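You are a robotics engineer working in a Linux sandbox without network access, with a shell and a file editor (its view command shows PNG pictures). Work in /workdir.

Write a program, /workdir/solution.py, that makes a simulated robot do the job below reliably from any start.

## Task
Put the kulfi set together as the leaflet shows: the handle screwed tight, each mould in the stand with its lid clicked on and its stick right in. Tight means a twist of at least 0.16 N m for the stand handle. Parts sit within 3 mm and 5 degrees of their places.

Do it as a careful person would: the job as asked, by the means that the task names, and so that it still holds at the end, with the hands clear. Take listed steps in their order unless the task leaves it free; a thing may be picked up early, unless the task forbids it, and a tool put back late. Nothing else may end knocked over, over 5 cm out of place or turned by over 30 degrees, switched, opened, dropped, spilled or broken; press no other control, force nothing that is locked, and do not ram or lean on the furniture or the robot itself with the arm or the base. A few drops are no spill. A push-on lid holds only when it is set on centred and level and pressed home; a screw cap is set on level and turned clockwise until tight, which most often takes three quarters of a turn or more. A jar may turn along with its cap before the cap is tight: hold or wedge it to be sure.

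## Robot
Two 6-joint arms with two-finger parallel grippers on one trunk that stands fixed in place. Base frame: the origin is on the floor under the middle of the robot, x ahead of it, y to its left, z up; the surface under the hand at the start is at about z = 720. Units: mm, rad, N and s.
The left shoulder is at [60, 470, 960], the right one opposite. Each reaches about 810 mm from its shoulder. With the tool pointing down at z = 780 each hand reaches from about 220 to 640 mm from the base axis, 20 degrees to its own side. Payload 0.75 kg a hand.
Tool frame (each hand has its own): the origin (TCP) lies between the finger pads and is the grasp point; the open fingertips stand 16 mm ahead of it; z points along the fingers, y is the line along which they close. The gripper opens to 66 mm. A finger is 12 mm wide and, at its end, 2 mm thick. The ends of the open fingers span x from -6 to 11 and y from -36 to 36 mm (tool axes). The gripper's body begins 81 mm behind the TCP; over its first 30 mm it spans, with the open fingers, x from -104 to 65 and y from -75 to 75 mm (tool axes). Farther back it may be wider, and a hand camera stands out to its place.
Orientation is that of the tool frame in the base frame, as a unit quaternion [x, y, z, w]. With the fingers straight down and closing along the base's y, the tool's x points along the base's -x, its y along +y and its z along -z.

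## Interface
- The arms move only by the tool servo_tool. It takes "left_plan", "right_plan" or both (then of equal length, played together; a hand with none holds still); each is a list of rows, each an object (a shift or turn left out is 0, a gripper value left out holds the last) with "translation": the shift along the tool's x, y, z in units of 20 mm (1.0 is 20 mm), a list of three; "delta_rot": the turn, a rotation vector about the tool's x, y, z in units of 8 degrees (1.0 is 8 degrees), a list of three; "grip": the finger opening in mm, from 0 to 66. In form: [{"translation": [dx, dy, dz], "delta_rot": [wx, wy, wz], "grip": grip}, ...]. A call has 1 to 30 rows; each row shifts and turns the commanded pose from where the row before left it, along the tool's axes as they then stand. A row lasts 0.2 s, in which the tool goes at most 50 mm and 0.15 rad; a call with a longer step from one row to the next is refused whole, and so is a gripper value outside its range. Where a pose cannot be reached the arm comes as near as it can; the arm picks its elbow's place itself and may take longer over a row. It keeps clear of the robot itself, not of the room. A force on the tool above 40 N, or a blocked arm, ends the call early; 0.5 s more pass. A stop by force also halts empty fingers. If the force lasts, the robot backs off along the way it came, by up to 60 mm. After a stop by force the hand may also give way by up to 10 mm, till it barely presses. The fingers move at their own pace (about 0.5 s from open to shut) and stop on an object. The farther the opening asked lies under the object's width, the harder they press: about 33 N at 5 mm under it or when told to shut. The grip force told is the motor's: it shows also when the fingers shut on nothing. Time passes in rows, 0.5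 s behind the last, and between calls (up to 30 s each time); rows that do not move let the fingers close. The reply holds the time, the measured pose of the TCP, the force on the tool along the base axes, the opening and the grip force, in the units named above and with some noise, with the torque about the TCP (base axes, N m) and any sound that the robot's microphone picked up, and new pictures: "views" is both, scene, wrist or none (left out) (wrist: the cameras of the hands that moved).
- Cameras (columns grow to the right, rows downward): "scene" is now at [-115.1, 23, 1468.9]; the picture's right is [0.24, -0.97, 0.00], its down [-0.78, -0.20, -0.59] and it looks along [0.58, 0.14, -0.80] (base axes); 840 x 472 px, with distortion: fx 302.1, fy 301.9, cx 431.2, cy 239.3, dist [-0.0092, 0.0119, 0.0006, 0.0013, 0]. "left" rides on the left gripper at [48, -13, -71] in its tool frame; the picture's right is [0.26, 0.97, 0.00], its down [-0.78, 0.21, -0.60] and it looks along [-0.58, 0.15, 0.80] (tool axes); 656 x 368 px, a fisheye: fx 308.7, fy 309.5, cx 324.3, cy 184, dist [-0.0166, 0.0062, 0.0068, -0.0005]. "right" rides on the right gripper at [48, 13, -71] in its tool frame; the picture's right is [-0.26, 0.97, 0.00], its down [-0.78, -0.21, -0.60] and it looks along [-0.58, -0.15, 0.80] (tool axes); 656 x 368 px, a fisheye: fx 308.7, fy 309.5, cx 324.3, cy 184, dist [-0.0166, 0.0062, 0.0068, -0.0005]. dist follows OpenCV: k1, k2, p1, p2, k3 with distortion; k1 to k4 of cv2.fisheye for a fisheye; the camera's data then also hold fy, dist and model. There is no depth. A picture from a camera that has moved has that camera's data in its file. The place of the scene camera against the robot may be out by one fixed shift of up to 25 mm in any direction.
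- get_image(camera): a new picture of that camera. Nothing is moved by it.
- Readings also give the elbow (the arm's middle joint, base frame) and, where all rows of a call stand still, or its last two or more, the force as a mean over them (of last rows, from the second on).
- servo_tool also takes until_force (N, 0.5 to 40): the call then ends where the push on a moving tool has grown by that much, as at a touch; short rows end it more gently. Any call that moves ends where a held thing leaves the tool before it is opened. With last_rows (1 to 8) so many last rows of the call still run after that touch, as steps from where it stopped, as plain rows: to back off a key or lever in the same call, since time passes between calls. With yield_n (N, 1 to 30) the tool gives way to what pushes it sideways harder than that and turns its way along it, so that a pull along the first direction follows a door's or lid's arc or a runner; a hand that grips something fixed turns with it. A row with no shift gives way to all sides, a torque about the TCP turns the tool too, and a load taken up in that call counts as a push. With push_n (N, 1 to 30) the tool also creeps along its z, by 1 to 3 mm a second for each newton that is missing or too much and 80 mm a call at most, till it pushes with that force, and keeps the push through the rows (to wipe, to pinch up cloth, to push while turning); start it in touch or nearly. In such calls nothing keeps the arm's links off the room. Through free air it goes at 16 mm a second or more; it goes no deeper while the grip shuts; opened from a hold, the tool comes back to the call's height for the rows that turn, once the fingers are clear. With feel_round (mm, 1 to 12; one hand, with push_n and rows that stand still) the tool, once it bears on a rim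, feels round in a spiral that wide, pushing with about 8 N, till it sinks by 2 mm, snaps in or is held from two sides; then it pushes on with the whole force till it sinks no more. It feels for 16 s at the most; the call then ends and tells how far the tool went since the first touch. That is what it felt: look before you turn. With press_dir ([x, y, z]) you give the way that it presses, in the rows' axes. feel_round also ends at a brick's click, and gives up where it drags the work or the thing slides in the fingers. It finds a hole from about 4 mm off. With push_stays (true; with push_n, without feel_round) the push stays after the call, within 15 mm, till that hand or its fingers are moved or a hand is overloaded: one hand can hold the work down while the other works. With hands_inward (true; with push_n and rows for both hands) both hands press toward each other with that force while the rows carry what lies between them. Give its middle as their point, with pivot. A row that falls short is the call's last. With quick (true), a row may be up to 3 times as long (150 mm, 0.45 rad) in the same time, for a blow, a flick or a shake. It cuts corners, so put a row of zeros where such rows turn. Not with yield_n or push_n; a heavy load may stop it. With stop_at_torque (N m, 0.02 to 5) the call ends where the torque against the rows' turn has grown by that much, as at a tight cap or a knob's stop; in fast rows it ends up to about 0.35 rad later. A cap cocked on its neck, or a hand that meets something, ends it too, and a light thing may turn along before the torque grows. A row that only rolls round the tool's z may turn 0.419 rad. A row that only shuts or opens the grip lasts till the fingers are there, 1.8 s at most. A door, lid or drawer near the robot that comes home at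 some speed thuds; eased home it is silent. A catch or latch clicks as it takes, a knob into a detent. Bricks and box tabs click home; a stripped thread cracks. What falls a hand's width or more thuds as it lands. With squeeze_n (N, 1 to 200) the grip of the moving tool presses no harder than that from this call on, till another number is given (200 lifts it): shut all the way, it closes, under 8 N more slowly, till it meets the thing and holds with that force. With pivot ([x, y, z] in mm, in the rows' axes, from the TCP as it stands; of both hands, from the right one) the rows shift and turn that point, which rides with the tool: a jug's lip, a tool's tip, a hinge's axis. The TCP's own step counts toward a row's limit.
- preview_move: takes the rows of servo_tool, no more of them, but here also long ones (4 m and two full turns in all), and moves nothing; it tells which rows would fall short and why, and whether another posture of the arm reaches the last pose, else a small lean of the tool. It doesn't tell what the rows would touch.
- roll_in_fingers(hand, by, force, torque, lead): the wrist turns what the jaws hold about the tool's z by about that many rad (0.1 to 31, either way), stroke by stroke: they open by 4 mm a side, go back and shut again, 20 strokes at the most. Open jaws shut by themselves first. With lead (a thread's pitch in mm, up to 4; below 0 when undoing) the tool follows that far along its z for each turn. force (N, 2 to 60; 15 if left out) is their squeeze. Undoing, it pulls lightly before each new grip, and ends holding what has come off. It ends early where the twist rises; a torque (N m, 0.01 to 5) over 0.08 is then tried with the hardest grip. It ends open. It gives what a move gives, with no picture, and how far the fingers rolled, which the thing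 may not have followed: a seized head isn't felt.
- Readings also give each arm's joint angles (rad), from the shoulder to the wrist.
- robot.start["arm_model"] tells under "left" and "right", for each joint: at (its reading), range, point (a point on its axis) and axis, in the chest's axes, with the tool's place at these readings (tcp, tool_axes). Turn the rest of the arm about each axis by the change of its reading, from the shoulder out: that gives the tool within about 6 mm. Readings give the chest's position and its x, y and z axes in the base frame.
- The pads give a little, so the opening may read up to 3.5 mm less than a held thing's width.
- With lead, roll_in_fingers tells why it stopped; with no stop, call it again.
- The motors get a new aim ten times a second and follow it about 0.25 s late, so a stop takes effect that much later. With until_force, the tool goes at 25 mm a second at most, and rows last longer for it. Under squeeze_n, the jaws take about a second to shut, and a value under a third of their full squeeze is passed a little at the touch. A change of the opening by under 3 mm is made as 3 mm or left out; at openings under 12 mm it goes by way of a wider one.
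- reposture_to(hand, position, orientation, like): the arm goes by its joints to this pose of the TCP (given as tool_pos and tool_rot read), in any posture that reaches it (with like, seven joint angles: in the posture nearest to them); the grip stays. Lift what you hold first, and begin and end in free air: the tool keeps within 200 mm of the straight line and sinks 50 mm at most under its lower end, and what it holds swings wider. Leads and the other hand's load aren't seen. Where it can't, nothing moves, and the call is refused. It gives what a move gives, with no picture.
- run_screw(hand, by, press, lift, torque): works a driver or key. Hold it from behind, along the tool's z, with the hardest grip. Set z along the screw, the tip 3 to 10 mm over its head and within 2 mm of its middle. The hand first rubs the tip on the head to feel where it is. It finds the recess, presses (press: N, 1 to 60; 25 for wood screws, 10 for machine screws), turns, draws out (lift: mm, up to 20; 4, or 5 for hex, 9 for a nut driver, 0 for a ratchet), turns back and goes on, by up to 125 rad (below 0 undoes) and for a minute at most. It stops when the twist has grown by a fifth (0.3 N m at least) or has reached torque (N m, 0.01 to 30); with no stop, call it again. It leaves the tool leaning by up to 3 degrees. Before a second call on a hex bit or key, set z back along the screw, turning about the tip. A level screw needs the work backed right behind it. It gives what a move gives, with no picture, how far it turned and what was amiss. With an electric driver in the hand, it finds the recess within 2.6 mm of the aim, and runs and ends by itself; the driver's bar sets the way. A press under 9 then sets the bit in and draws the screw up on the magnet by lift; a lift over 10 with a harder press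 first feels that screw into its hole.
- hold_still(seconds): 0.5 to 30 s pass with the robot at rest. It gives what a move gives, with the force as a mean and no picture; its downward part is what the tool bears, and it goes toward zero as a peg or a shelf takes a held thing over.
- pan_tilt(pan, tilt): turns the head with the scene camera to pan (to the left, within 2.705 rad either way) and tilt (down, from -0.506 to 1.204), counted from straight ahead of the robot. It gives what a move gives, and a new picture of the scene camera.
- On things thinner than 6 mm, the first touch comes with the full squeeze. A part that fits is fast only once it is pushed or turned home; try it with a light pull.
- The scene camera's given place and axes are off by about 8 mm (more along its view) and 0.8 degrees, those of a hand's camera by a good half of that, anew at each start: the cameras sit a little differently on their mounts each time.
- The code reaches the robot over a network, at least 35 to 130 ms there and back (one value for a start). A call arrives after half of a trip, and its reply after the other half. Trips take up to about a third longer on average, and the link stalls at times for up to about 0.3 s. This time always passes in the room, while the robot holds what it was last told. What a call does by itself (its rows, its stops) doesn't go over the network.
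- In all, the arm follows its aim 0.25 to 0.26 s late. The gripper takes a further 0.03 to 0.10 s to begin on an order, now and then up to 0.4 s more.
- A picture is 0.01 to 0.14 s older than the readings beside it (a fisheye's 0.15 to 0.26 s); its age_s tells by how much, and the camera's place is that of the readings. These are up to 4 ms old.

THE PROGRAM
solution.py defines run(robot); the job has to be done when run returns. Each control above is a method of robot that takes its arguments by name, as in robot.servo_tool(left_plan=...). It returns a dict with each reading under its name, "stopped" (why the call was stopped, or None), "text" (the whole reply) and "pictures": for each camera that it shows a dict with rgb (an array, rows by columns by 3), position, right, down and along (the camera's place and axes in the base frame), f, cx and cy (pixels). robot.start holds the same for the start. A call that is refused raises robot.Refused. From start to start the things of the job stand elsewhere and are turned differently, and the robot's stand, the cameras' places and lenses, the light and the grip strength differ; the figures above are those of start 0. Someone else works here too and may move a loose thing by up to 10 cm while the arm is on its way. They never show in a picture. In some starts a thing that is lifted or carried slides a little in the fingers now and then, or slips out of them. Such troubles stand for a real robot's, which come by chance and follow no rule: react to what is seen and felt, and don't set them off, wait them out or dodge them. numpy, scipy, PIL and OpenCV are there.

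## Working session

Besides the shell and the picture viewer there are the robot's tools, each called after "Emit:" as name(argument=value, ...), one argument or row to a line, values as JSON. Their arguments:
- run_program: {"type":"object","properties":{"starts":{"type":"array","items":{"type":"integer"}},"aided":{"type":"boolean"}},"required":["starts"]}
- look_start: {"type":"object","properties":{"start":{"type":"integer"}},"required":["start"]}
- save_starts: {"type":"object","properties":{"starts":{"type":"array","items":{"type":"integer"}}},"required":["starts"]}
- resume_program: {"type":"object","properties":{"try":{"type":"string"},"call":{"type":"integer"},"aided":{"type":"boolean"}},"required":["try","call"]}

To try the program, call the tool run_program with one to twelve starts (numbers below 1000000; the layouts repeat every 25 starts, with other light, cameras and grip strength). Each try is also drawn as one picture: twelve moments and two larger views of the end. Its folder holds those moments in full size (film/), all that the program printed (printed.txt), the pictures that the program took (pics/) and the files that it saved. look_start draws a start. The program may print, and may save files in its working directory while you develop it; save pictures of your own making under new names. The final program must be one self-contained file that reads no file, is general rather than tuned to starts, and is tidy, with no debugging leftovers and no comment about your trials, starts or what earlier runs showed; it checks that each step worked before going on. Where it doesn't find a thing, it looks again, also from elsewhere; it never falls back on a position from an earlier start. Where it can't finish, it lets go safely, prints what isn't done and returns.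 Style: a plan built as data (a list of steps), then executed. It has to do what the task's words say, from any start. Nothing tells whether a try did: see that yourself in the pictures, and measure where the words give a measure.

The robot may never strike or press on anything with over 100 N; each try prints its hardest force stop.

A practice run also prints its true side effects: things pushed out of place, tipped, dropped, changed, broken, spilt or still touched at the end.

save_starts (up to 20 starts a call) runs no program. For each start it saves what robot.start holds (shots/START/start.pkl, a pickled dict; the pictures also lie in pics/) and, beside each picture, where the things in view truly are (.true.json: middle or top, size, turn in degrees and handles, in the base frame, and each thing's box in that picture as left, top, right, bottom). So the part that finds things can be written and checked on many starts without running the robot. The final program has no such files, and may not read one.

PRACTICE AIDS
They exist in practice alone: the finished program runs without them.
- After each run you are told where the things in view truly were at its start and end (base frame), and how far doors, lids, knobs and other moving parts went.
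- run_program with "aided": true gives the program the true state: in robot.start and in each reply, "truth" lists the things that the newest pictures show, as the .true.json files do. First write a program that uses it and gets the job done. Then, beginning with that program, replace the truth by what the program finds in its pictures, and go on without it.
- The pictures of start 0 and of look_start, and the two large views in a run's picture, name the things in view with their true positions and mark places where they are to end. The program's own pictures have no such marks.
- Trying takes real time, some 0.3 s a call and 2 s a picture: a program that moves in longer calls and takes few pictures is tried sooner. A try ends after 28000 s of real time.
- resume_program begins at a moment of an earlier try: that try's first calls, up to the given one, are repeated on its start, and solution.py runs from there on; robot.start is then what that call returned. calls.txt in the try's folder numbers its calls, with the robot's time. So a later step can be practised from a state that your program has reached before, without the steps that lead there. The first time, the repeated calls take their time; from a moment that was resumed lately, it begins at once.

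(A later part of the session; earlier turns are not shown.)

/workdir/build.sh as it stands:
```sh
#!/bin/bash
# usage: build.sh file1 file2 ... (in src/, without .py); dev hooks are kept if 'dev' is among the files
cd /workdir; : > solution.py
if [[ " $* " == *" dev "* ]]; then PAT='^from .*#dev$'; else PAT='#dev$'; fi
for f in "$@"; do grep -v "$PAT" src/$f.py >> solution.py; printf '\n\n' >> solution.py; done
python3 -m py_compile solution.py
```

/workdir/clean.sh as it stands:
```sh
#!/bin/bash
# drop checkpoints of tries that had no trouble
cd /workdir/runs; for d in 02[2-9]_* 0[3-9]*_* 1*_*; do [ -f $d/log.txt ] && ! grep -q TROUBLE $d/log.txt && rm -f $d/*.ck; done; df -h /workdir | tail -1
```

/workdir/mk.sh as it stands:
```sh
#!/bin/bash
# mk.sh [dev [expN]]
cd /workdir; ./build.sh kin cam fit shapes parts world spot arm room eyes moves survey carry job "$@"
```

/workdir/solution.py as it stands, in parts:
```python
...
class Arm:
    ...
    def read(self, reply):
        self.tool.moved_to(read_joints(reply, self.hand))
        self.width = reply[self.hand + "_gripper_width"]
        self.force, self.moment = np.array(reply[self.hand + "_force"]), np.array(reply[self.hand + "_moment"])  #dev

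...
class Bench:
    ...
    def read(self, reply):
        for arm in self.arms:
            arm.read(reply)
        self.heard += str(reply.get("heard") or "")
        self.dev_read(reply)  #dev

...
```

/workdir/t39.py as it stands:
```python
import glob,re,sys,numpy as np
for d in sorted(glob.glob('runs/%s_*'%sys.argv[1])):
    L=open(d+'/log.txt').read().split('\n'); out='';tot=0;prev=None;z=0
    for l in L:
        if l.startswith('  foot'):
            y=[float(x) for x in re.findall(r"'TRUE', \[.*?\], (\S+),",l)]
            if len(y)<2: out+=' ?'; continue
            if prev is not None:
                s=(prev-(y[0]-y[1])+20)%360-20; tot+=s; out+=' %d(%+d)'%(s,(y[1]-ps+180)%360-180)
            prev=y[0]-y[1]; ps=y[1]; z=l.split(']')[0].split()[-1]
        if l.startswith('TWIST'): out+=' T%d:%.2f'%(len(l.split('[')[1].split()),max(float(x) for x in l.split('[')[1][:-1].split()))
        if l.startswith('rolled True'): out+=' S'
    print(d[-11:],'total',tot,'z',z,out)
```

```bash
cd /workdir; python3 t39.py 031; awk '/CHECKPOINT s01/{f=1} /CHECKPOINT s02/{exit} f' runs/031_start67/log.txt | cut -c1-170 | head -60
```

```text
031_start53 total 1440.0 z 53.71  315(+0) 314(+0) 315(+0) 315(+0) S 171(+0) S 10(+0)
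031_start57 total 1440.0 z 53.63  315(+0) 314(+0) 315(+0) 315(+0) S 170(+0) S 11(+0)
031_start58 total 1440.0 z 53.39  316(+1) 314(+0) 315(+0) 315(+0) S 180(+0) S 0(+0)
031_start63 total 1440.0 z 53.53  315(+0) 314(+0) 316(+0) 312(+0) S 181(+0) S 2(+0)
031_start66 total 1440.0 z 52.32  315(+0) 314(+0) 315(+0) 314(+0) S 181(-2) S 1(+0)
031_start67 total 1440.0 z 53.37  314(+0) 315(+0) 315(+0) 315(+0) S 174(+0) S 7(+0)
  CHECKPOINT s01 call 26 t 62.1
STAND [487.6   60.73] [-140.06   37.53   -0.26] 10.0 []
  look 29 left stand n619 s0.70-0.03 x5 | 
  look 31 left stand n607 s0.67-0.03 x2 | 
  look 33 left stand n541 s0.68-0.03 x2 | 
    miss [-1.   0.4 -5. ]
    miss [ 0.5 -1.   2.1]
    miss [ 0.2 -0.   0.1]
    miss [ 0.  0. 10.]
    miss [-1.2  1.2  0.7]
lifted t 78.7 tcp [487.17  60.21 804.21] F [-13.7  14.9  -3.5] M [-0.05 -0.13 -0.04] w 7.0 lag [-5. 13. -5. -2. -1.  5.]
  EXTRA 38 {'stopped in row 11 (left hand)': 'the held thing left the tool; the commanded pose is now the measured one'}
down t 82.8 tcp [410.35  80.15 810.19] F [ 1.4 -1.1  2.8] M [-0.08 -0.05  0.04] w 0.0 lag [-1. 12. 10.  6.  1.  1.]
  look 42 left stand!! n605 s0.21-0.05 x4; stand!! n616 s0.23-0.05 x9; stand n606 s0.69-0.06 x7 | 
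   ('TRUE', [437.0, 73.0, 754.0], 95.0, 0, [720.0, 788.0], 'est', [435.0, 73.9, 753.8], 0.0)
TROUBLE 42 t 86.8 set the handle on the stand: stopped in row 11 (left hand): the held thing left the tool; the commanded pose is now the measured one
  CHECKPOINT s00 call 42 t 86.8
  CHECKPOINT s01 call 42 t 86.8
CHOOSE handle left lean 35 pick 1.2 all 1.3
  look 45 left handle n50 s0.77-0.12 x3 | 
  look 47 left handle n55 s0.81-0.11 x4 | 
  look 49 left handle n63 s0.70-0.10 x6 | 
    miss [ 0.1 -1.3 -0.1]
    miss [-2.  -0.4 -0.7]
    miss [-1.3  1.3 -3.5]
  look 55 left handle n54 s0.59-0.15 x1 | 
  look 57 left handle n55 s0.71-0.11 x1 | 
  look 59 right stand n809 s0.61-0.02 x2; handle n91 s0.80-0.05 x9 | 
  look 62 left handle n54 s0.74-0.11 x1 | 
  look 63 right stand n764 s0.61-0.00 x2; handle n95 s0.72-0.05 x5 | 
    miss [ 1.  -2.4 -1.6]
    miss [ 0.7 -0.9 -0.2]
    miss [ 0.2 -0.  -0.2]
    lower -1.5 [ 0.01 -0.01 -1.26] [-3.8  7.5  0.7]
    lower -4 [ 0.16 -0.31 -3.24] [ 4.1 -3.4  1.2]
    lower -9.499999999999998 [ 1.36 -1.74 -8.72] [ 2.5 -3.5  3.6]
  look 71 left handle n51 s0.80-0.14 x1 | 
  look 72 right stand n755 s0.61-0.00 x2; handle n123 s0.79-0.04 x4 | 
   ('TRUE', [436.0, 73.0, 844.0], -99.0, 0, [779.0, 908.0], 'est', [434.1, 73.4, 843.1], 0.0)
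FITTED handle 4 [-0.48 -0.46  0.64] [ 0. -0.] t 128.1
```

```bash
cd /workdir && python3 - <<'E'
s=open('build.sh').read()
s=s.replace("python3 -m py_compile","python3 -c \"import re;s=open('solution.py').read();open('solution.py','w').write(re.sub(r'\\n{4,}','\\n\\n\\n',s).rstrip()+'\\n')\"\npython3 -m py_compile")
open('build.sh','w').write(s)
E
./mk.sh && python3 unused.py && tail -45 solution.py && ./clean.sh >/dev/null 2>&1
```

```text
unused [('run', 2135)]
twice []
2154 lines; long: []
['print(self.lose(arm.held, "has slipped out of the fingers"))', 'print("Not done:", "; ".join(step.goal for step in plan if not step.is_done()))', 'print("%s: %s" % (step.goal, trouble))', 'print("The kulfi set is put together.")']
            with suppress(Trouble, self.robot.Refused):
                if arm.held:
                    self.put_down(arm)
                elif arm.shut:
                    let_go(arm)
        with suppress(Trouble, self.robot.Refused):
            self.park_both()


# ---------------------------------------------------------------- the plan

Step = namedtuple("Step", "goal do is_done attempts")


def make_plan(job):
    goals = {MOULD: "put mould %d in the stand", LID: "click lid %d on", STICK: "put stick %d in"}
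    fittings = [Step(goal % count, partial(job.fit, kind), partial(job.has_fitted, kind, count), 10)
                for kind, goal in goals.items() for count in range(1, kind.count + 1)]
    return [Step("find all the parts", job.take_stock, lambda: not job.in_doubt, 4),
            Step("set the handle on the stand", job.set_handle_on, partial(job.has_fitted, HANDLE, 1), 10),
            Step("screw the handle tight", job.screw, lambda: job.tight, 6),
            *fittings,
            Step("look the set over", job.look_over, lambda: job.looked_over, 4),
            Step("take the hands clear", job.park_both, job.parked, 3)]


def run(robot):
    """Always do the first step of the plan that is not done, so that what has come undone is done again."""
    job = Job(robot)
    plan, failures = make_plan(job), Counter()
    while undone := [step for step in plan if not step.is_done()]:
        step = undone[0]
        if failures[step.goal] == step.attempts:
            job.give_up()
            print("Not done:", "; ".join(step.goal for step in plan if not step.is_done()))
            return
        if step.goal not in failures:
            job.forget_troubles()
        try:
            step.do()
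        except (Trouble, robot.Refused, np.linalg.LinAlgError) as trouble:
            print("%s: %s" % (step.goal, trouble))
            job.note_trouble()
        failures[step.goal] += not step.is_done()
    print("The kulfi set is put together.")
```

Emit:
run_program(
  starts=[75,76,77,78,79,80,81,82,83,84,85,86],
)

```text
start 75: the program ran to its end; ended at 920 s after 555 calls; force stops 0; side effects: none; picture: runs/032_start75/film.png
truly, at the start (base frame, mm): kulfi stand middle [466.0, 189.0, 754.0], turned -113.0 degrees; kulfi mould middle [270.0, 291.0, 765.0], turned 1.0 degrees; kulfi stick middle [603.0, 35.0, 785.0], turned -121.0 degrees; kulfi mould middle [276.0, 373.0, 765.0], turned 137.0 degrees; kulfi stick middle [578.0, -8.0, 785.0], turned -121.0 degrees; kulfi mould middle [392.0, 331.0, 765.0], turned -141.0 degrees; kulfi stick middle [552.0, -51.0, 785.0], turned -121.0 degrees; kulfi mould middle [349.0, 504.0, 765.0], turned 122.0 degrees; kulfi stick middle [525.0, -92.0, 785.0], turned -121.0 degrees; mould lid middle [269.0, 37.0, 731.0], turned -55.0 degrees; mould lid middle [286.0, -73.0, 731.0], turned -88.0 degrees; mould lid middle [400.0, 4.0, 731.0], turned -97.0 degrees; mould lid middle [412.0, -134.0, 731.0], turned -80.0 degrees; stand handle middle [540.0, 377.0, 785.0], turned -69.0 degrees; stick block middle [565.0, -28.0, 740.0], turned -121.0 degrees
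truly, at the end (base frame, mm): kulfi stand middle [344.0, 3.0, 754.0], turned -53.0 degrees; kulfi mould middle [352.0, 62.0, 773.0], turned 127.0 degrees; kulfi stick middle [352.0, 62.0, 811.0], turned -166.0 degrees; kulfi mould middle [285.0, 10.0, 773.0], turned -106.0 degrees; kulfi stick middle [402.0, -5.0, 811.0], turned -57.0 degrees; kulfi mould middle [337.0, -56.0, 773.0], turned -114.0 degrees; kulfi stick middle [285.0, 10.0, 811.0], turned -128.0 degrees; kulfi mould middle [402.0, -5.0, 773.0], turned 105.0 degrees; kulfi stick middle [336.0, -57.0, 811.0], turned -105.0 degrees; mould lid middle [285.0, 10.0, 818.0], turned 28.0 degrees; mould lid middle [402.0, -5.0, 818.0], turned -154.0 degrees; mould lid middle [352.0, 62.0, 818.0], turned -139.0 degrees; mould lid middle [337.0, -56.0, 818.0], turned -69.0 degrees; stand handle middle [344.0, 3.0, 839.0], turned -33.0 degrees
The kulfi set is put together.

start 76: the program ran to its end; ended at 886 s after 563 calls; force stops 0; side effects: none; picture: runs/032_start76/film.png
truly, at the start (base frame, mm): kulfi stand middle [402.0, 41.0, 754.0], turned -175.0 degrees; kulfi mould middle [354.0, 186.0, 765.0], turned 106.0 degrees; kulfi stick middle [561.0, -151.0, 785.0], turned -111.0 degrees; kulfi mould middle [315.0, 305.0, 765.0], turned -104.0 degrees; kulfi stick middle [543.0, -197.0, 785.0], turned -111.0 degrees; kulfi mould middle [431.0, 241.0, 765.0], turned 71.0 degrees; kulfi stick middle [525.0, -244.0, 785.0], turned -111.0 degrees; kulfi mould middle [376.0, 416.0, 765.0], turned 6.0 degrees; kulfi stick middle [506.0, -289.0, 785.0], turned -111.0 degrees; mould lid middle [256.0, -12.0, 731.0], turned -103.0 degrees; mould lid middle [279.0, -214.0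, 731.0], turned -114.0 degrees; mould lid middle [313.0, -126.0, 731.0], turned -82.0 degrees; mould lid middle [401.0, -116.0, 731.0], turned -101.0 degrees; stand handle middle [503.0, 202.0, 785.0], turned -110.0 degrees; stick block middle [535.0, -219.0, 740.0], turned -111.0 degrees
truly, at the end (base frame, mm): kulfi stand middle [394.0, -81.0, 754.0], turned -74.0 degrees; kulfi mould middle [342.0, -53.0, 773.0], turned 133.0 degrees; kulfi stick middle [343.0, -54.0, 811.0], turned -130.0 degrees; kulfi mould middle [447.0, -110.0, 773.0], turned -160.0 degrees; kulfi stick middle [367.0, -133.0, 811.0], turned -38.0 degrees; kulfi mould middle [366.0, -133.0, 773.0], turned -134.0 degrees; kulfi stick middle [423.0, -29.0, 811.0], turned -49.0 degrees; kulfi mould middle [423.0, -30.0, 773.0], turned -17.0 degrees; kulfi stick middle [447.0, -110.0, 811.0], turned 5.0 degrees; mould lid middle [366.0, -133.0, 818.0], turned 21.0 degrees; mould lid middle [447.0, -110.0, 818.0], turned -11.0 degrees; mould lid middle [342.0, -53.0, 818.0], turned -172.0 degrees; mould lid middle [423.0, -30.0, 818.0], turned 145.0 degrees; stand handle middle [394.0, -81.0, 839.0], turned -28.0 degrees
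The kulfi set is put together.

start 77: the program ran to its end; ended at 1011 s after 608 calls; force stops 0; side effects: none; picture: runs/032_start77/film.png
truly, at the start (base frame, mm): kulfi stand middle [489.0, -39.0, 754.0], turned 45.0 degrees; kulfi mould middle [306.0, 56.0, 765.0], turned 157.0 degrees; kulfi stick middle [506.0, -232.0, 785.0], turned -76.0 degrees; kulfi mould middle [401.0, 279.0, 765.0], turned 91.0 degrees; kulfi stick middle [518.0, -280.0, 785.0], turned -76.0 degrees; kulfi mould middle [357.0, 114.0, 765.0], turned 83.0 degrees; kulfi stick middle [530.0, -329.0, 785.0], turned -76.0 degrees; kulfi mould middle [505.0, 214.0, 765.0], turned 108.0 degrees; kulfi stick middle [539.0, -377.0, 785.0], turned -76.0 degrees; mould lid middle [292.0, -109.0, 731.0], turned -96.0 degrees; mould lid middle [259.0, -195.0, 731.0], turned -95.0 degrees; mould lid middle [361.0, -182.0, 731.0], turned -86.0 degrees; mould lid middle [344.0, -273.0, 731.0], turned -80.0 degrees; stand handle middle [551.0, 118.0, 785.0], turned -129.0 degrees; stick block middle [523.0, -303.0, 740.0], turned -76.0 degrees
truly, at the end (base frame, mm): kulfi stand middle [346.0, 9.0, 754.0], turned -117.0 degrees; kulfi mould middle [402.0, 28.0, 773.0], turned -64.0 degrees; kulfi stick middle [402.0, 28.0, 811.0], turned 80.0 degrees; kulfi mould middle [328.0, 65.0, 773.0], turned 131.0 degrees; kulfi stick middle [289.0, -10.0, 811.0], turned -52.0 degrees; kulfi mould middle [289.0, -10.0, 773.0], turned 174.0 degrees; kulfi stick middle [363.0, -47.0, 811.0], turned -25.0 degrees; kulfi mould middle [364.0, -47.0, 773.0], turned -142.0 degrees; kulfi stick middle [328.0, 65.0, 811.0], turned 128.0 degrees; mould lid middle [364.0,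 -47.0, 818.0], turned -95.0 degrees; mould lid middle [328.0, 65.0, 818.0], turned -51.0 degrees; mould lid middle [289.0, -9.0, 818.0], turned -114.0 degrees; mould lid middle [402.0, 28.0, 818.0], turned 85.0 degrees; stand handle middle [346.0, 9.0, 839.0], turned 3.0 degrees; stick block middle [523.0, -303.0, 740.0], turned -76.0 degrees
The kulfi set is put together.

start 78: the program ran to its end; ended at 978 s after 600 calls; force stops 0; side effects: none; picture: runs/032_start78/film.png
truly, at the start (base frame, mm): kulfi stand middle [488.0, -33.0, 754.0], turned -125.0 degrees; kulfi mould middle [451.0, 236.0, 765.0], turned -30.0 degrees; kulfi stick middle [614.0, -193.0, 785.0], turned -89.0 degrees; kulfi mould middle [524.0, 329.0, 765.0], turned -165.0 degrees; kulfi stick middle [614.0, -243.0, 785.0], turned -89.0 degrees; kulfi mould middle [443.0, 118.0, 765.0], turned 176.0 degrees; kulfi stick middle [615.0, -293.0, 785.0], turned -89.0 degrees; kulfi mould middle [614.0, 177.0, 765.0], turned 97.0 degrees; kulfi stick middle [613.0, -342.0, 785.0], turned -89.0 degrees; mould lid middle [289.0, -108.0, 731.0], turned -106.0 degrees; mould lid middle [311.0, -251.0, 731.0], turned -120.0 degrees; mould lid middle [362.0, -162.0, 731.0], turned -72.0 degrees; mould lid middle [447.0, -281.0, 731.0], turned -109.0 degrees; stand handle middle [688.0, 38.0, 785.0], turned -109.0 degrees; stick block middle [614.0, -267.0, 740.0], turned -89.0 degrees
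truly, at the end (base frame, mm): kulfi stand middle [349.0, -35.0, 754.0], turned 39.0 degrees; kulfi mould middle [355.0, 24.0, 773.0], turned -35.0 degrees; kulfi stick middle [290.0, -30.0, 811.0], turned -68.0 degrees; kulfi mould middle [289.0, -30.0, 773.0], turned -171.0 degrees; kulfi stick middle [342.0, -95.0, 811.0], turned -69.0 degrees; kulfi mould middle [407.0, -41.0, 773.0], turned 8.0 degrees; kulfi stick middle [355.0, 24.0, 811.0], turned 112.0 degrees; kulfi mould middle [342.0, -95.0, 773.0], turned -157.0 degrees; kulfi stick middle [408.0, -41.0, 811.0], turned 79.0 degrees; mould lid middle [289.0, -30.0, 818.0], turned -62.0 degrees; mould lid middle [355.0, 24.0, 818.0], turned 104.0 degrees; mould lid middle [342.0, -95.0, 818.0], turned -59.0 degrees; mould lid middle [407.0, -41.0, 818.0], turned 107.0 degrees; stand handle middle [349.0, -35.0, 839.0], turned -48.0 degrees
set the handle on the stand: the handle does not go in
The kulfi set is put together.

start 79: the program ran to its end; ended at 1047 s after 620 calls; force stops 0; side effects: none; picture: runs/032_start79/film.png
truly, at the start (base frame, mm): kulfi stand middle [482.0, -86.0, 754.0], turned -14.0 degrees; kulfi mould middle [339.0, 42.0, 765.0], turned -82.0 degrees; kulfi stick middle [456.0, -326.0, 785.0], turned -69.0 degrees; kulfi mould middle [385.0, 113.0, 765.0], turned -163.0 degrees; kulfi stick middle [474.0, -373.0, 785.0], turned -69.0 degrees; kulfi mould middle [508.0, 40.0, 765.0], turned -169.0 degrees; kulfi stick middle [492.0, -420.0, 785.0], turned -69.0 degrees; kulfi mould middle [566.0, 138.0, 765.0], turned 55.0 degrees; kulfi stick middle [507.0, -466.0, 785.0], turned -69.0 degrees; mould lid middle [279.0, -137.0, 731.0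], turned -101.0 degrees; mould lid middle [296.0, -302.0, 731.0], turned -78.0 degrees; mould lid middle [460.0, -232.0, 731.0], turned -114.0 degrees; mould lid middle [379.0, -285.0, 731.0], turned -100.0 degrees; stand handle middle [603.0, 37.0, 785.0], turned -118.0 degrees; stick block middle [482.0, -395.0, 740.0], turned -69.0 degrees
truly, at the end (base frame, mm): kulfi stand middle [352.0, -41.0, 754.0], turned -15.0 degrees; kulfi mould middle [382.0, -92.0, 773.0], turned 14.0 degrees; kulfi stick middle [403.0, -11.0, 811.0], turned -45.0 degrees; kulfi mould middle [301.0, -71.0, 773.0], turned -37.0 degrees; kulfi stick middle [381.0, -92.0, 811.0], turned -3.0 degrees; kulfi mould middle [404.0, -11.0, 773.0], turned 135.0 degrees; kulfi stick middle [301.0, -71.0, 811.0], turned -103.0 degrees; kulfi mould middle [323.0, 11.0, 773.0], turned 28.0 degrees; kulfi stick middle [323.0, 11.0, 811.0], turned -88.0 degrees; mould lid middle [323.0, 11.0, 818.0], turned 117.0 degrees; mould lid middle [301.0, -71.0, 818.0], turned -95.0 degrees; mould lid middle [404.0, -11.0, 818.0], turned 45.0 degrees; mould lid middle [382.0, -92.0, 818.0], turned 10.0 degrees; stand handle middle [352.0, -41.0, 839.0], turned -150.0 degrees; stick block middle [482.0, -396.0, 740.0], turned -69.0 degrees
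The kulfi set is put together.

start 80: the program ran to its end; ended at 1049 s after 639 calls; force stops 0; side effects: none; picture: runs/032_start80/film.png
truly, at the start (base frame, mm): kulfi stand middle [480.0, -99.0, 754.0], turned 149.0 degrees; kulfi mould middle [328.0, -9.0, 765.0], turned -109.0 degrees; kulfi stick middle [636.0, -157.0, 785.0], turned -99.0 degrees; kulfi mould middle [350.0, 145.0, 765.0], turned -166.0 degrees; kulfi stick middle [629.0, -206.0, 785.0], turned -99.0 degrees; kulfi mould middle [509.0, 68.0, 765.0], turned -60.0 degrees; kulfi stick middle [621.0, -255.0, 785.0], turned -99.0 degrees; kulfi mould middle [452.0, 163.0, 765.0], turned 8.0 degrees; kulfi stick middle [612.0, -303.0, 785.0], turned -99.0 degrees; mould lid middle [314.0, -198.0, 731.0], turned -90.0 degrees; mould lid middle [297.0, -321.0, 731.0], turned -102.0 degrees; mould lid middle [378.0, -247.0, 731.0], turned -95.0 degrees; mould lid middle [460.0, -351.0, 731.0], turned -91.0 degrees; stand handle middle [544.0, 146.0, 785.0], turned -75.0 degrees; stick block middle [625.0, -229.0, 740.0], turned -99.0 degrees
truly, at the end (base frame, mm): kulfi stand middle [320.0, -5.0, 754.0], turned 133.0 degrees; kulfi mould middle [260.0, -3.0, 773.0], turned -179.0 degrees; kulfi stick middle [260.0, -4.0, 811.0], turned -98.0 degrees; kulfi mould middle [318.0, -64.0, 773.0], turned 39.0 degrees; kulfi stick middle [322.0, 54.0, 811.0], turned 98.0 degrees; kulfi mould middle [322.0, 54.0, 773.0], turned -135.0 degrees; kulfi stick middle [318.0, -65.0, 811.0], turned 43.0 degrees; kulfi mould middle [379.0, -7.0, 773.0], turned -69.0 degrees; kulfi stick middle [380.0, -8.0, 811.0], turned 15.0 degrees; mould lid middle [260.0, -3.0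, 818.0], turned -136.0 degrees; mould lid middle [318.0, -64.0, 818.0], turned -36.0 degrees; mould lid middle [379.0, -7.0, 818.0], turned 51.0 degrees; mould lid middle [322.0, 54.0, 818.0], turned 158.0 degrees; stand handle middle [320.0, -5.0, 839.0], turned -102.0 degrees
set the handle on the stand: stopped in row 6 (left hand): the held thing left the tool; the commanded pose is now the measured one
the handle has slipped out of the fingers
The kulfi set is put together.

start 81: the program ran to its end; ended at 1201 s after 679 calls; force stops 0; side effects: none; picture: runs/032_start81/film.png
truly, at the start (base frame, mm): kulfi stand middle [509.0, 46.0, 754.0], turned 3.0 degrees; kulfi mould middle [371.0, 112.0, 765.0], turned 13.0 degrees; kulfi stick middle [490.0, -128.0, 785.0], turned -73.0 degrees; kulfi mould middle [392.0, 383.0, 765.0], turned -168.0 degrees; kulfi stick middle [505.0, -176.0, 785.0], turned -73.0 degrees; kulfi mould middle [447.0, 263.0, 765.0], turned -162.0 degrees; kulfi stick middle [519.0, -224.0, 785.0], turned -73.0 degrees; kulfi mould middle [500.0, 369.0, 765.0], turned 129.0 degrees; kulfi stick middle [531.0, -271.0, 785.0], turned -73.0 degrees; mould lid middle [312.0, 28.0, 731.0], turned -94.0 degrees; mould lid middle [244.0, -125.0, 731.0], turned -123.0 degrees; mould lid middle [365.0, -72.0, 731.0], turned -100.0 degrees; mould lid middle [368.0, -154.0, 731.0], turned -81.0 degrees; stand handle middle [522.0, 286.0, 785.0], turned -128.0 degrees; stick block middle [511.0, -199.0, 740.0], turned -73.0 degrees; leaflet middle [743.0, 126.0, 853.0], turned -104.0 degrees
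truly, at the end (base frame, mm): kulfi stand middle [331.0, -17.0, 754.0], turned -107.0 degrees; kulfi mould middle [383.0, 11.0, 773.0], turned -77.0 degrees; kulfi stick middle [358.0, -70.0, 811.0], turned -18.0 degrees; kulfi mould middle [358.0, -70.0, 773.0], turned -109.0 degrees; kulfi stick middle [279.0, -45.0, 811.0], turned -28.0 degrees; kulfi mould middle [278.0, -45.0, 773.0], turned -42.0 degrees; kulfi stick middle [383.0, 11.0, 811.0], turned 139.0 degrees; kulfi mould middle [303.0, 36.0, 773.0], turned 87.0 degrees; kulfi stick middle [303.0, 36.0, 811.0], turned 136.0 degrees; mould lid middle [278.0, -45.0, 818.0], turned 24.0 degrees; mould lid middle [383.0, 11.0, 818.0], turned -163.0 degrees; mould lid middle [358.0, -70.0, 818.0], turned 49.0 degrees; mould lid middle [303.0, 36.0, 818.0], turned 158.0 degrees; stand handle middle [331.0, -17.0, 839.0], turned 112.0 degrees
set the handle on the stand: the stand is not where it was left
The kulfi set is put together.

start 82: the program ran to its end; ended at 945 s after 584 calls; force stops 0; side effects: none; picture: runs/032_start82/film.png
truly, at the start (base frame, mm): kulfi stand middle [457.0, -30.0, 754.0], turned -77.0 degrees; kulfi mould middle [414.0, 156.0, 765.0], turned 72.0 degrees; kulfi stick middle [604.0, -166.0, 785.0], turned -98.0 degrees; kulfi mould middle [344.0, 168.0, 765.0], turned -15.0 degrees; kulfi stick middle [597.0, -215.0, 785.0], turned -98.0 degrees; kulfi mould middle [582.0, 155.0, 765.0], turned 43.0 degrees; kulfi stick middle [590.0, -265.0, 785.0], turned -98.0 degrees; kulfi mould middle [393.0, 283.0, 765.0], turned -150.0 degrees; kulfi stick middle [582.0, -313.0, 785.0], turned -98.0 degrees; mould lid middle [341.0, -164.0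, 731.0], turned -73.0 degrees; mould lid middle [343.0, -276.0, 731.0], turned -79.0 degrees; mould lid middle [435.0, -213.0, 731.0], turned -92.0 degrees; mould lid middle [500.0, -301.0, 731.0], turned -80.0 degrees; stand handle middle [590.0, 32.0, 785.0], turned -78.0 degrees; stick block middle [593.0, -239.0, 740.0], turned -98.0 degrees
truly, at the end (base frame, mm): kulfi stand middle [352.0, -24.0, 754.0], turned 146.0 degrees; kulfi mould middle [363.0, -83.0, 773.0], turned -131.0 degrees; kulfi stick middle [362.0, -83.0, 811.0], turned -73.0 degrees; kulfi mould middle [294.0, -35.0, 773.0], turned 48.0 degrees; kulfi stick middle [293.0, -35.0, 811.0], turned -61.0 degrees; kulfi mould middle [410.0, -12.0, 773.0], turned -131.0 degrees; kulfi stick middle [341.0, 35.0, 811.0], turned 112.0 degrees; kulfi mould middle [341.0, 35.0, 773.0], turned 115.0 degrees; kulfi stick middle [410.0, -13.0, 811.0], turned 94.0 degrees; mould lid middle [341.0, 35.0, 818.0], turned 172.0 degrees; mould lid middle [410.0, -12.0, 818.0], turned 82.0 degrees; mould lid middle [363.0, -83.0, 818.0], turned -67.0 degrees; mould lid middle [294.0, -35.0, 818.0], turned -89.0 degrees; stand handle middle [352.0, -24.0, 839.0], turned 131.0 degrees
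The kulfi set is put together.

start 83: the program ran to its end; ended at 1043 s after 615 calls; force stops 0; side effects: none; picture: runs/032_start83/film.png
truly, at the start (base frame, mm): kulfi stand middle [451.0, 64.0, 754.0], turned -119.0 degrees; kulfi mould middle [391.0, 223.0, 765.0], turned -103.0 degrees; kulfi stick middle [589.0, -80.0, 785.0], turned -95.0 degrees; kulfi mould middle [385.0, 317.0, 765.0], turned -26.0 degrees; kulfi stick middle [585.0, -130.0, 785.0], turned -95.0 degrees; kulfi mould middle [559.0, 193.0, 765.0], turned -130.0 degrees; kulfi stick middle [580.0, -180.0, 785.0], turned -95.0 degrees; kulfi mould middle [460.0, 215.0, 765.0], turned 98.0 degrees; kulfi stick middle [574.0, -228.0, 785.0], turned -95.0 degrees; mould lid middle [313.0, -77.0, 731.0], turned -137.0 degrees; mould lid middle [289.0, -191.0, 731.0], turned -100.0 degrees; mould lid middle [433.0, -82.0, 731.0], turned -137.0 degrees; mould lid middle [389.0, -223.0, 731.0], turned -117.0 degrees; stand handle middle [630.0, 215.0, 785.0], turned -137.0 degrees; stick block middle [582.0, -153.0, 740.0], turned -95.0 degrees
truly, at the end (base frame, mm): kulfi stand middle [332.0, 4.0, 754.0], turned -29.0 degrees; kulfi mould middle [316.0, 61.0, 773.0], turned -164.0 degrees; kulfi stick middle [275.0, -13.0, 811.0], turned -98.0 degrees; kulfi mould middle [390.0, 22.0, 773.0], turned -176.0 degrees; kulfi stick middle [348.0, -53.0, 811.0], turned -75.0 degrees; kulfi mould middle [349.0, -53.0, 773.0], turned -39.0 degrees; kulfi stick middle [390.0, 22.0, 811.0], turned 119.0 degrees; kulfi mould middle [275.0, -13.0, 773.0], turned 88.0 degrees; kulfi stick middle [316.0, 61.0, 811.0], turned 117.0 degrees; mould lid middle [275.0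, -13.0, 818.0], turned -156.0 degrees; mould lid middle [390.0, 22.0, 818.0], turned 64.0 degrees; mould lid middle [349.0, -53.0, 818.0], turned -165.0 degrees; mould lid middle [316.0, 61.0, 818.0], turned 130.0 degrees; stand handle middle [332.0, 4.0, 839.0], turned -88.0 degrees
The kulfi set is put together.

start 84: the program ran to its end; ended at 989 s after 604 calls; force stops 0; side effects: none; picture: runs/032_start84/film.png
truly, at the start (base frame, mm): kulfi stand middle [454.0, -2.0, 754.0], turned 69.0 degrees; kulfi mould middle [302.0, 48.0, 765.0], turned -20.0 degrees; kulfi stick middle [604.0, -204.0, 785.0], turned -102.0 degrees; kulfi mould middle [316.0, 309.0, 765.0], turned -141.0 degrees; kulfi stick middle [594.0, -253.0, 785.0], turned -102.0 degrees; kulfi mould middle [317.0, 168.0, 765.0], turned -87.0 degrees; kulfi stick middle [583.0, -302.0, 785.0], turned -102.0 degrees; kulfi mould middle [508.0, 326.0, 765.0], turned -24.0 degrees; kulfi stick middle [571.0, -349.0, 785.0], turned -102.0 degrees; mould lid middle [302.0, -81.0, 731.0], turned -94.0 degrees; mould lid middle [255.0, -192.0, 731.0], turned -100.0 degrees; mould lid middle [421.0, -146.0, 731.0], turned -108.0 degrees; mould lid middle [361.0, -297.0, 731.0], turned -101.0 degrees; stand handle middle [508.0, 188.0, 785.0], turned -85.0 degrees
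truly, at the end (base frame, mm): kulfi stand middle [325.0, -52.0, 754.0], turned 101.0 degrees; kulfi mould middle [292.0, -101.0, 773.0], turned -6.0 degrees; kulfi stick middle [375.0, -85.0, 811.0], turned -33.0 degrees; kulfi mould middle [358.0, -2.0, 773.0], turned -3.0 degrees; kulfi stick middle [292.0, -100.0, 811.0], turned -118.0 degrees; kulfi mould middle [375.0, -85.0, 773.0], turned 100.0 degrees; kulfi stick middle [358.0, -3.0, 811.0], turned 139.0 degrees; kulfi mould middle [275.0, -18.0, 773.0], turned 20.0 degrees; kulfi stick middle [275.0, -19.0, 811.0], turned -164.0 degrees; mould lid middle [375.0, -85.0, 818.0], turned 170.0 degrees; mould lid middle [292.0, -101.0, 818.0], turned 155.0 degrees; mould lid middle [275.0, -18.0, 818.0], turned 145.0 degrees; mould lid middle [358.0, -2.0, 818.0], turned 101.0 degrees; stand handle middle [325.0, -52.0, 839.0], turned -83.0 degrees
click lid 2 on: the lid is not where it was
The kulfi set is put together.

start 85: the program ran to its end; ended at 992 s after 600 calls; force stops 0; side effects: none; picture: runs/032_start85/film.png
truly, at the start (base frame, mm): kulfi stand middle [487.0, -18.0, 754.0], turned -11.0 degrees; kulfi mould middle [310.0, 49.0, 765.0], turned -3.0 degrees; kulfi stick middle [605.0, -247.0, 785.0], turned -82.0 degrees; kulfi mould middle [408.0, 252.0, 765.0], turned 31.0 degrees; kulfi stick middle [613.0, -296.0, 785.0], turned -82.0 degrees; kulfi mould middle [464.0, 107.0, 765.0], turned -102.0 degrees; kulfi stick middle [620.0, -346.0, 785.0], turned -82.0 degrees; kulfi mould middle [484.0, 171.0, 765.0], turned 2.0 degrees; kulfi stick middle [625.0, -395.0, 785.0], turned -82.0 degrees; mould lid middle [336.0, -202.0, 731.0], turned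 -114.0 degrees; mould lid middle [339.0, -299.0, 731.0], turned -109.0 degrees; mould lid middle [414.0, -185.0, 731.0], turned -106.0 degrees; mould lid middle [431.0, -280.0, 731.0], turned -84.0 degrees; stand handle middle [653.0, 81.0, 785.0], turned -119.0 degrees; stick block middle [616.0, -320.0, 740.0], turned -82.0 degrees; leaflet middle [801.0, -197.0, 853.0], turned -88.0 degrees
truly, at the end (base frame, mm): kulfi stand middle [330.0, -18.0, 754.0], turned 168.0 degrees; kulfi mould middle [380.0, 15.0, 773.0], turned -18.0 degrees; kulfi stick middle [380.0, 15.0, 811.0], turned 170.0 degrees; kulfi mould middle [298.0, 33.0, 773.0], turned -93.0 degrees; kulfi stick middle [298.0, 32.0, 811.0], turned -180.0 degrees; kulfi mould middle [280.0, -50.0, 773.0], turned 20.0 degrees; kulfi stick middle [362.0, -68.0, 811.0], turned -13.0 degrees; kulfi mould middle [362.0, -68.0, 773.0], turned 150.0 degrees; kulfi stick middle [279.0, -50.0, 811.0], turned -73.0 degrees; mould lid middle [362.0, -68.0, 818.0], turned -26.0 degrees; mould lid middle [380.0, 15.0, 818.0], turned 77.0 degrees; mould lid middle [280.0, -50.0, 818.0], turned -131.0 degrees; mould lid middle [298.0, 33.0, 818.0], turned -172.0 degrees; stand handle middle [330.0, -18.0, 839.0], turned -13.0 degrees
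The kulfi set is put together.

start 86: the program ran to its end; ended at 934 s after 570 calls; force stops 0; side effects: none; picture: runs/032_start86/film.png
truly, at the start (base frame, mm): kulfi stand middle [427.0, 50.0, 754.0], turned -16.0 degrees; kulfi mould middle [297.0, 171.0, 765.0], turned -174.0 degrees; kulfi stick middle [690.0, -51.0, 785.0], turned -93.0 degrees; kulfi mould middle [409.0, 226.0, 765.0], turned -62.0 degrees; kulfi stick middle [687.0, -101.0, 785.0], turned -93.0 degrees; kulfi mould middle [593.0, 120.0, 765.0], turned 179.0 degrees; kulfi stick middle [684.0, -151.0, 785.0], turned -93.0 degrees; kulfi mould middle [496.0, 313.0, 765.0], turned -121.0 degrees; kulfi stick middle [679.0, -200.0, 785.0], turned -93.0 degrees; mould lid middle [356.0, -162.0, 731.0], turned -83.0 degrees; mould lid middle [417.0, -255.0, 731.0], turned -81.0 degrees; mould lid middle [427.0, -121.0, 731.0], turned -103.0 degrees; mould lid middle [511.0, -250.0, 731.0], turned -115.0 degrees; stand handle middle [551.0, 196.0, 785.0], turned -117.0 degrees
truly, at the end (base frame, mm): kulfi stand middle [346.0, -43.0, 754.0], turned 19.0 degrees; kulfi mould middle [400.0, -69.0, 773.0], turned 37.0 degrees; kulfi stick middle [320.0, -96.0, 811.0], turned 5.0 degrees; kulfi mould middle [373.0, 10.0, 773.0], turned 174.0 degrees; kulfi stick middle [293.0, -16.0, 811.0], turned -91.0 degrees; kulfi mould middle [293.0, -17.0, 773.0], turned -131.0 degrees; kulfi stick middle [400.0, -69.0, 811.0], turned 14.0 degrees; kulfi mould middle [320.0, -96.0, 773.0], turned -108.0 degrees; kulfi stick middle [373.0, 10.0, 811.0], turned 71.0 degrees; mould lid middle [320.0, -96.0, 818.0], turned -69.0 degrees; mould lid middle [373.0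, 10.0, 818.0], turned 126.0 degrees; mould lid middle [293.0, -17.0, 818.0], turned -174.0 degrees; mould lid middle [400.0, -69.0, 818.0], turned 31.0 degrees; stand handle middle [346.0, -43.0, 839.0], turned -101.0 degrees
put stick 3 in: the stick does not go in
The kulfi set is put together.
```

View /workdir/runs/032_start80/film.png

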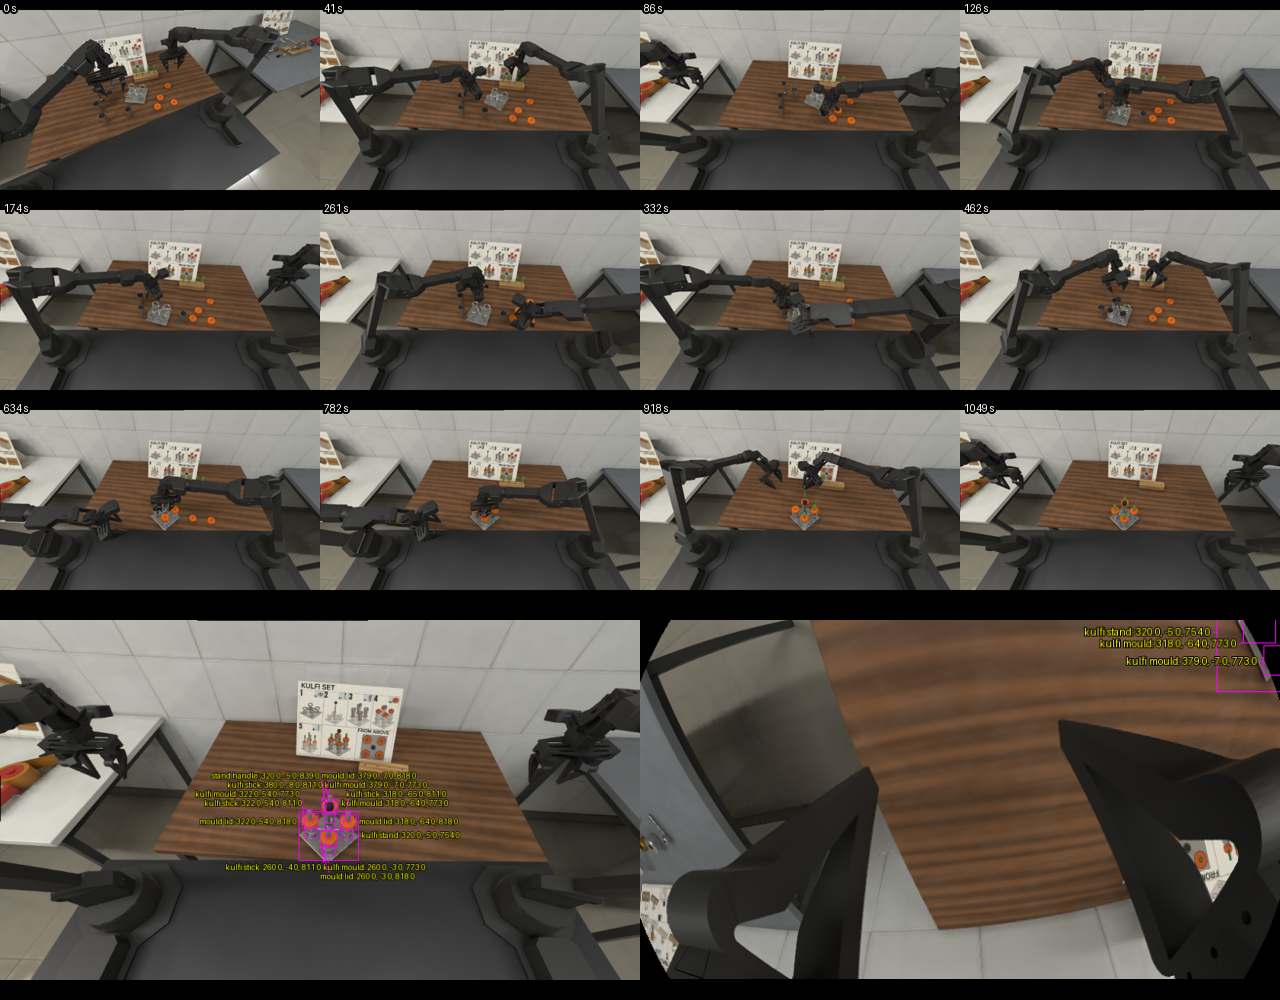

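```bash
cd /workdir && cp -r src src_ctx8b && cp solution.py solution_032.py; ls runs/032_start80; cat runs/032_start80/printed.txt; sed -n 25,75p runs/032_start80/calls.txt | cut -c1-150; grep -c . runs/032_start80/calls.txt; grep -i "torque" runs/032_start80/calls.txt | cut -c1-260
```

```text
calls.txt
film
film.png
pics
printed.txt
solution.py
set the handle on the stand: stopped in row 6 (left hand): the held thing left the tool; the commanded pose is now the measured one
the handle has slipped out of the fingers
The kulfi set is put together.
25 62.9 s servo_tool
26 63.0 s get_image
27 65.5 s servo_tool
28 65.5 s get_image
29 67.7 s servo_tool
30 67.7 s get_image
31 69.1 s servo_tool
32 70.4 s servo_tool
33 71.6 s servo_tool
34 73.0 s servo_tool
35 74.8 s servo_tool
36 74.9 s get_image
37 78.4 s servo_tool
38 78.4 s get_image
39 80.4 s servo_tool
40 81.8 s servo_tool
41 83.1 s servo_tool
42 86.1 s servo_tool
43 86.3 s get_image
44 89.3 s servo_tool
45 90.3 s servo_tool
46 90.3 s get_image
47 92.7 s servo_tool
48 92.7 s get_image
49 94.8 s servo_tool
50 94.9 s get_image
51 96.2 s servo_tool
52 97.1 s servo_tool
53 99.1 s servo_tool
54 104.0 s servo_tool
55 106.2 s servo_tool
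56 107.6 s servo_tool
57 109.4 s servo_tool
58 112.3 s servo_tool
59 112.4 s get_image
60 117.3 s servo_tool
61 118.3 s servo_tool
62 118.4 s get_image
63 120.7 s servo_tool
64 120.7 s get_image
65 122.8 s servo_tool
66 122.8 s get_image
67 124.2 s servo_tool
68 125.6 s servo_tool
69 127.1 s servo_tool
70 129.2 s servo_tool
71 129.9 s reposture_to
72 130.9 s servo_tool
73 133.4 s servo_tool
74 138.9 s servo_tool
75 143.5 s servo_tool
639
```

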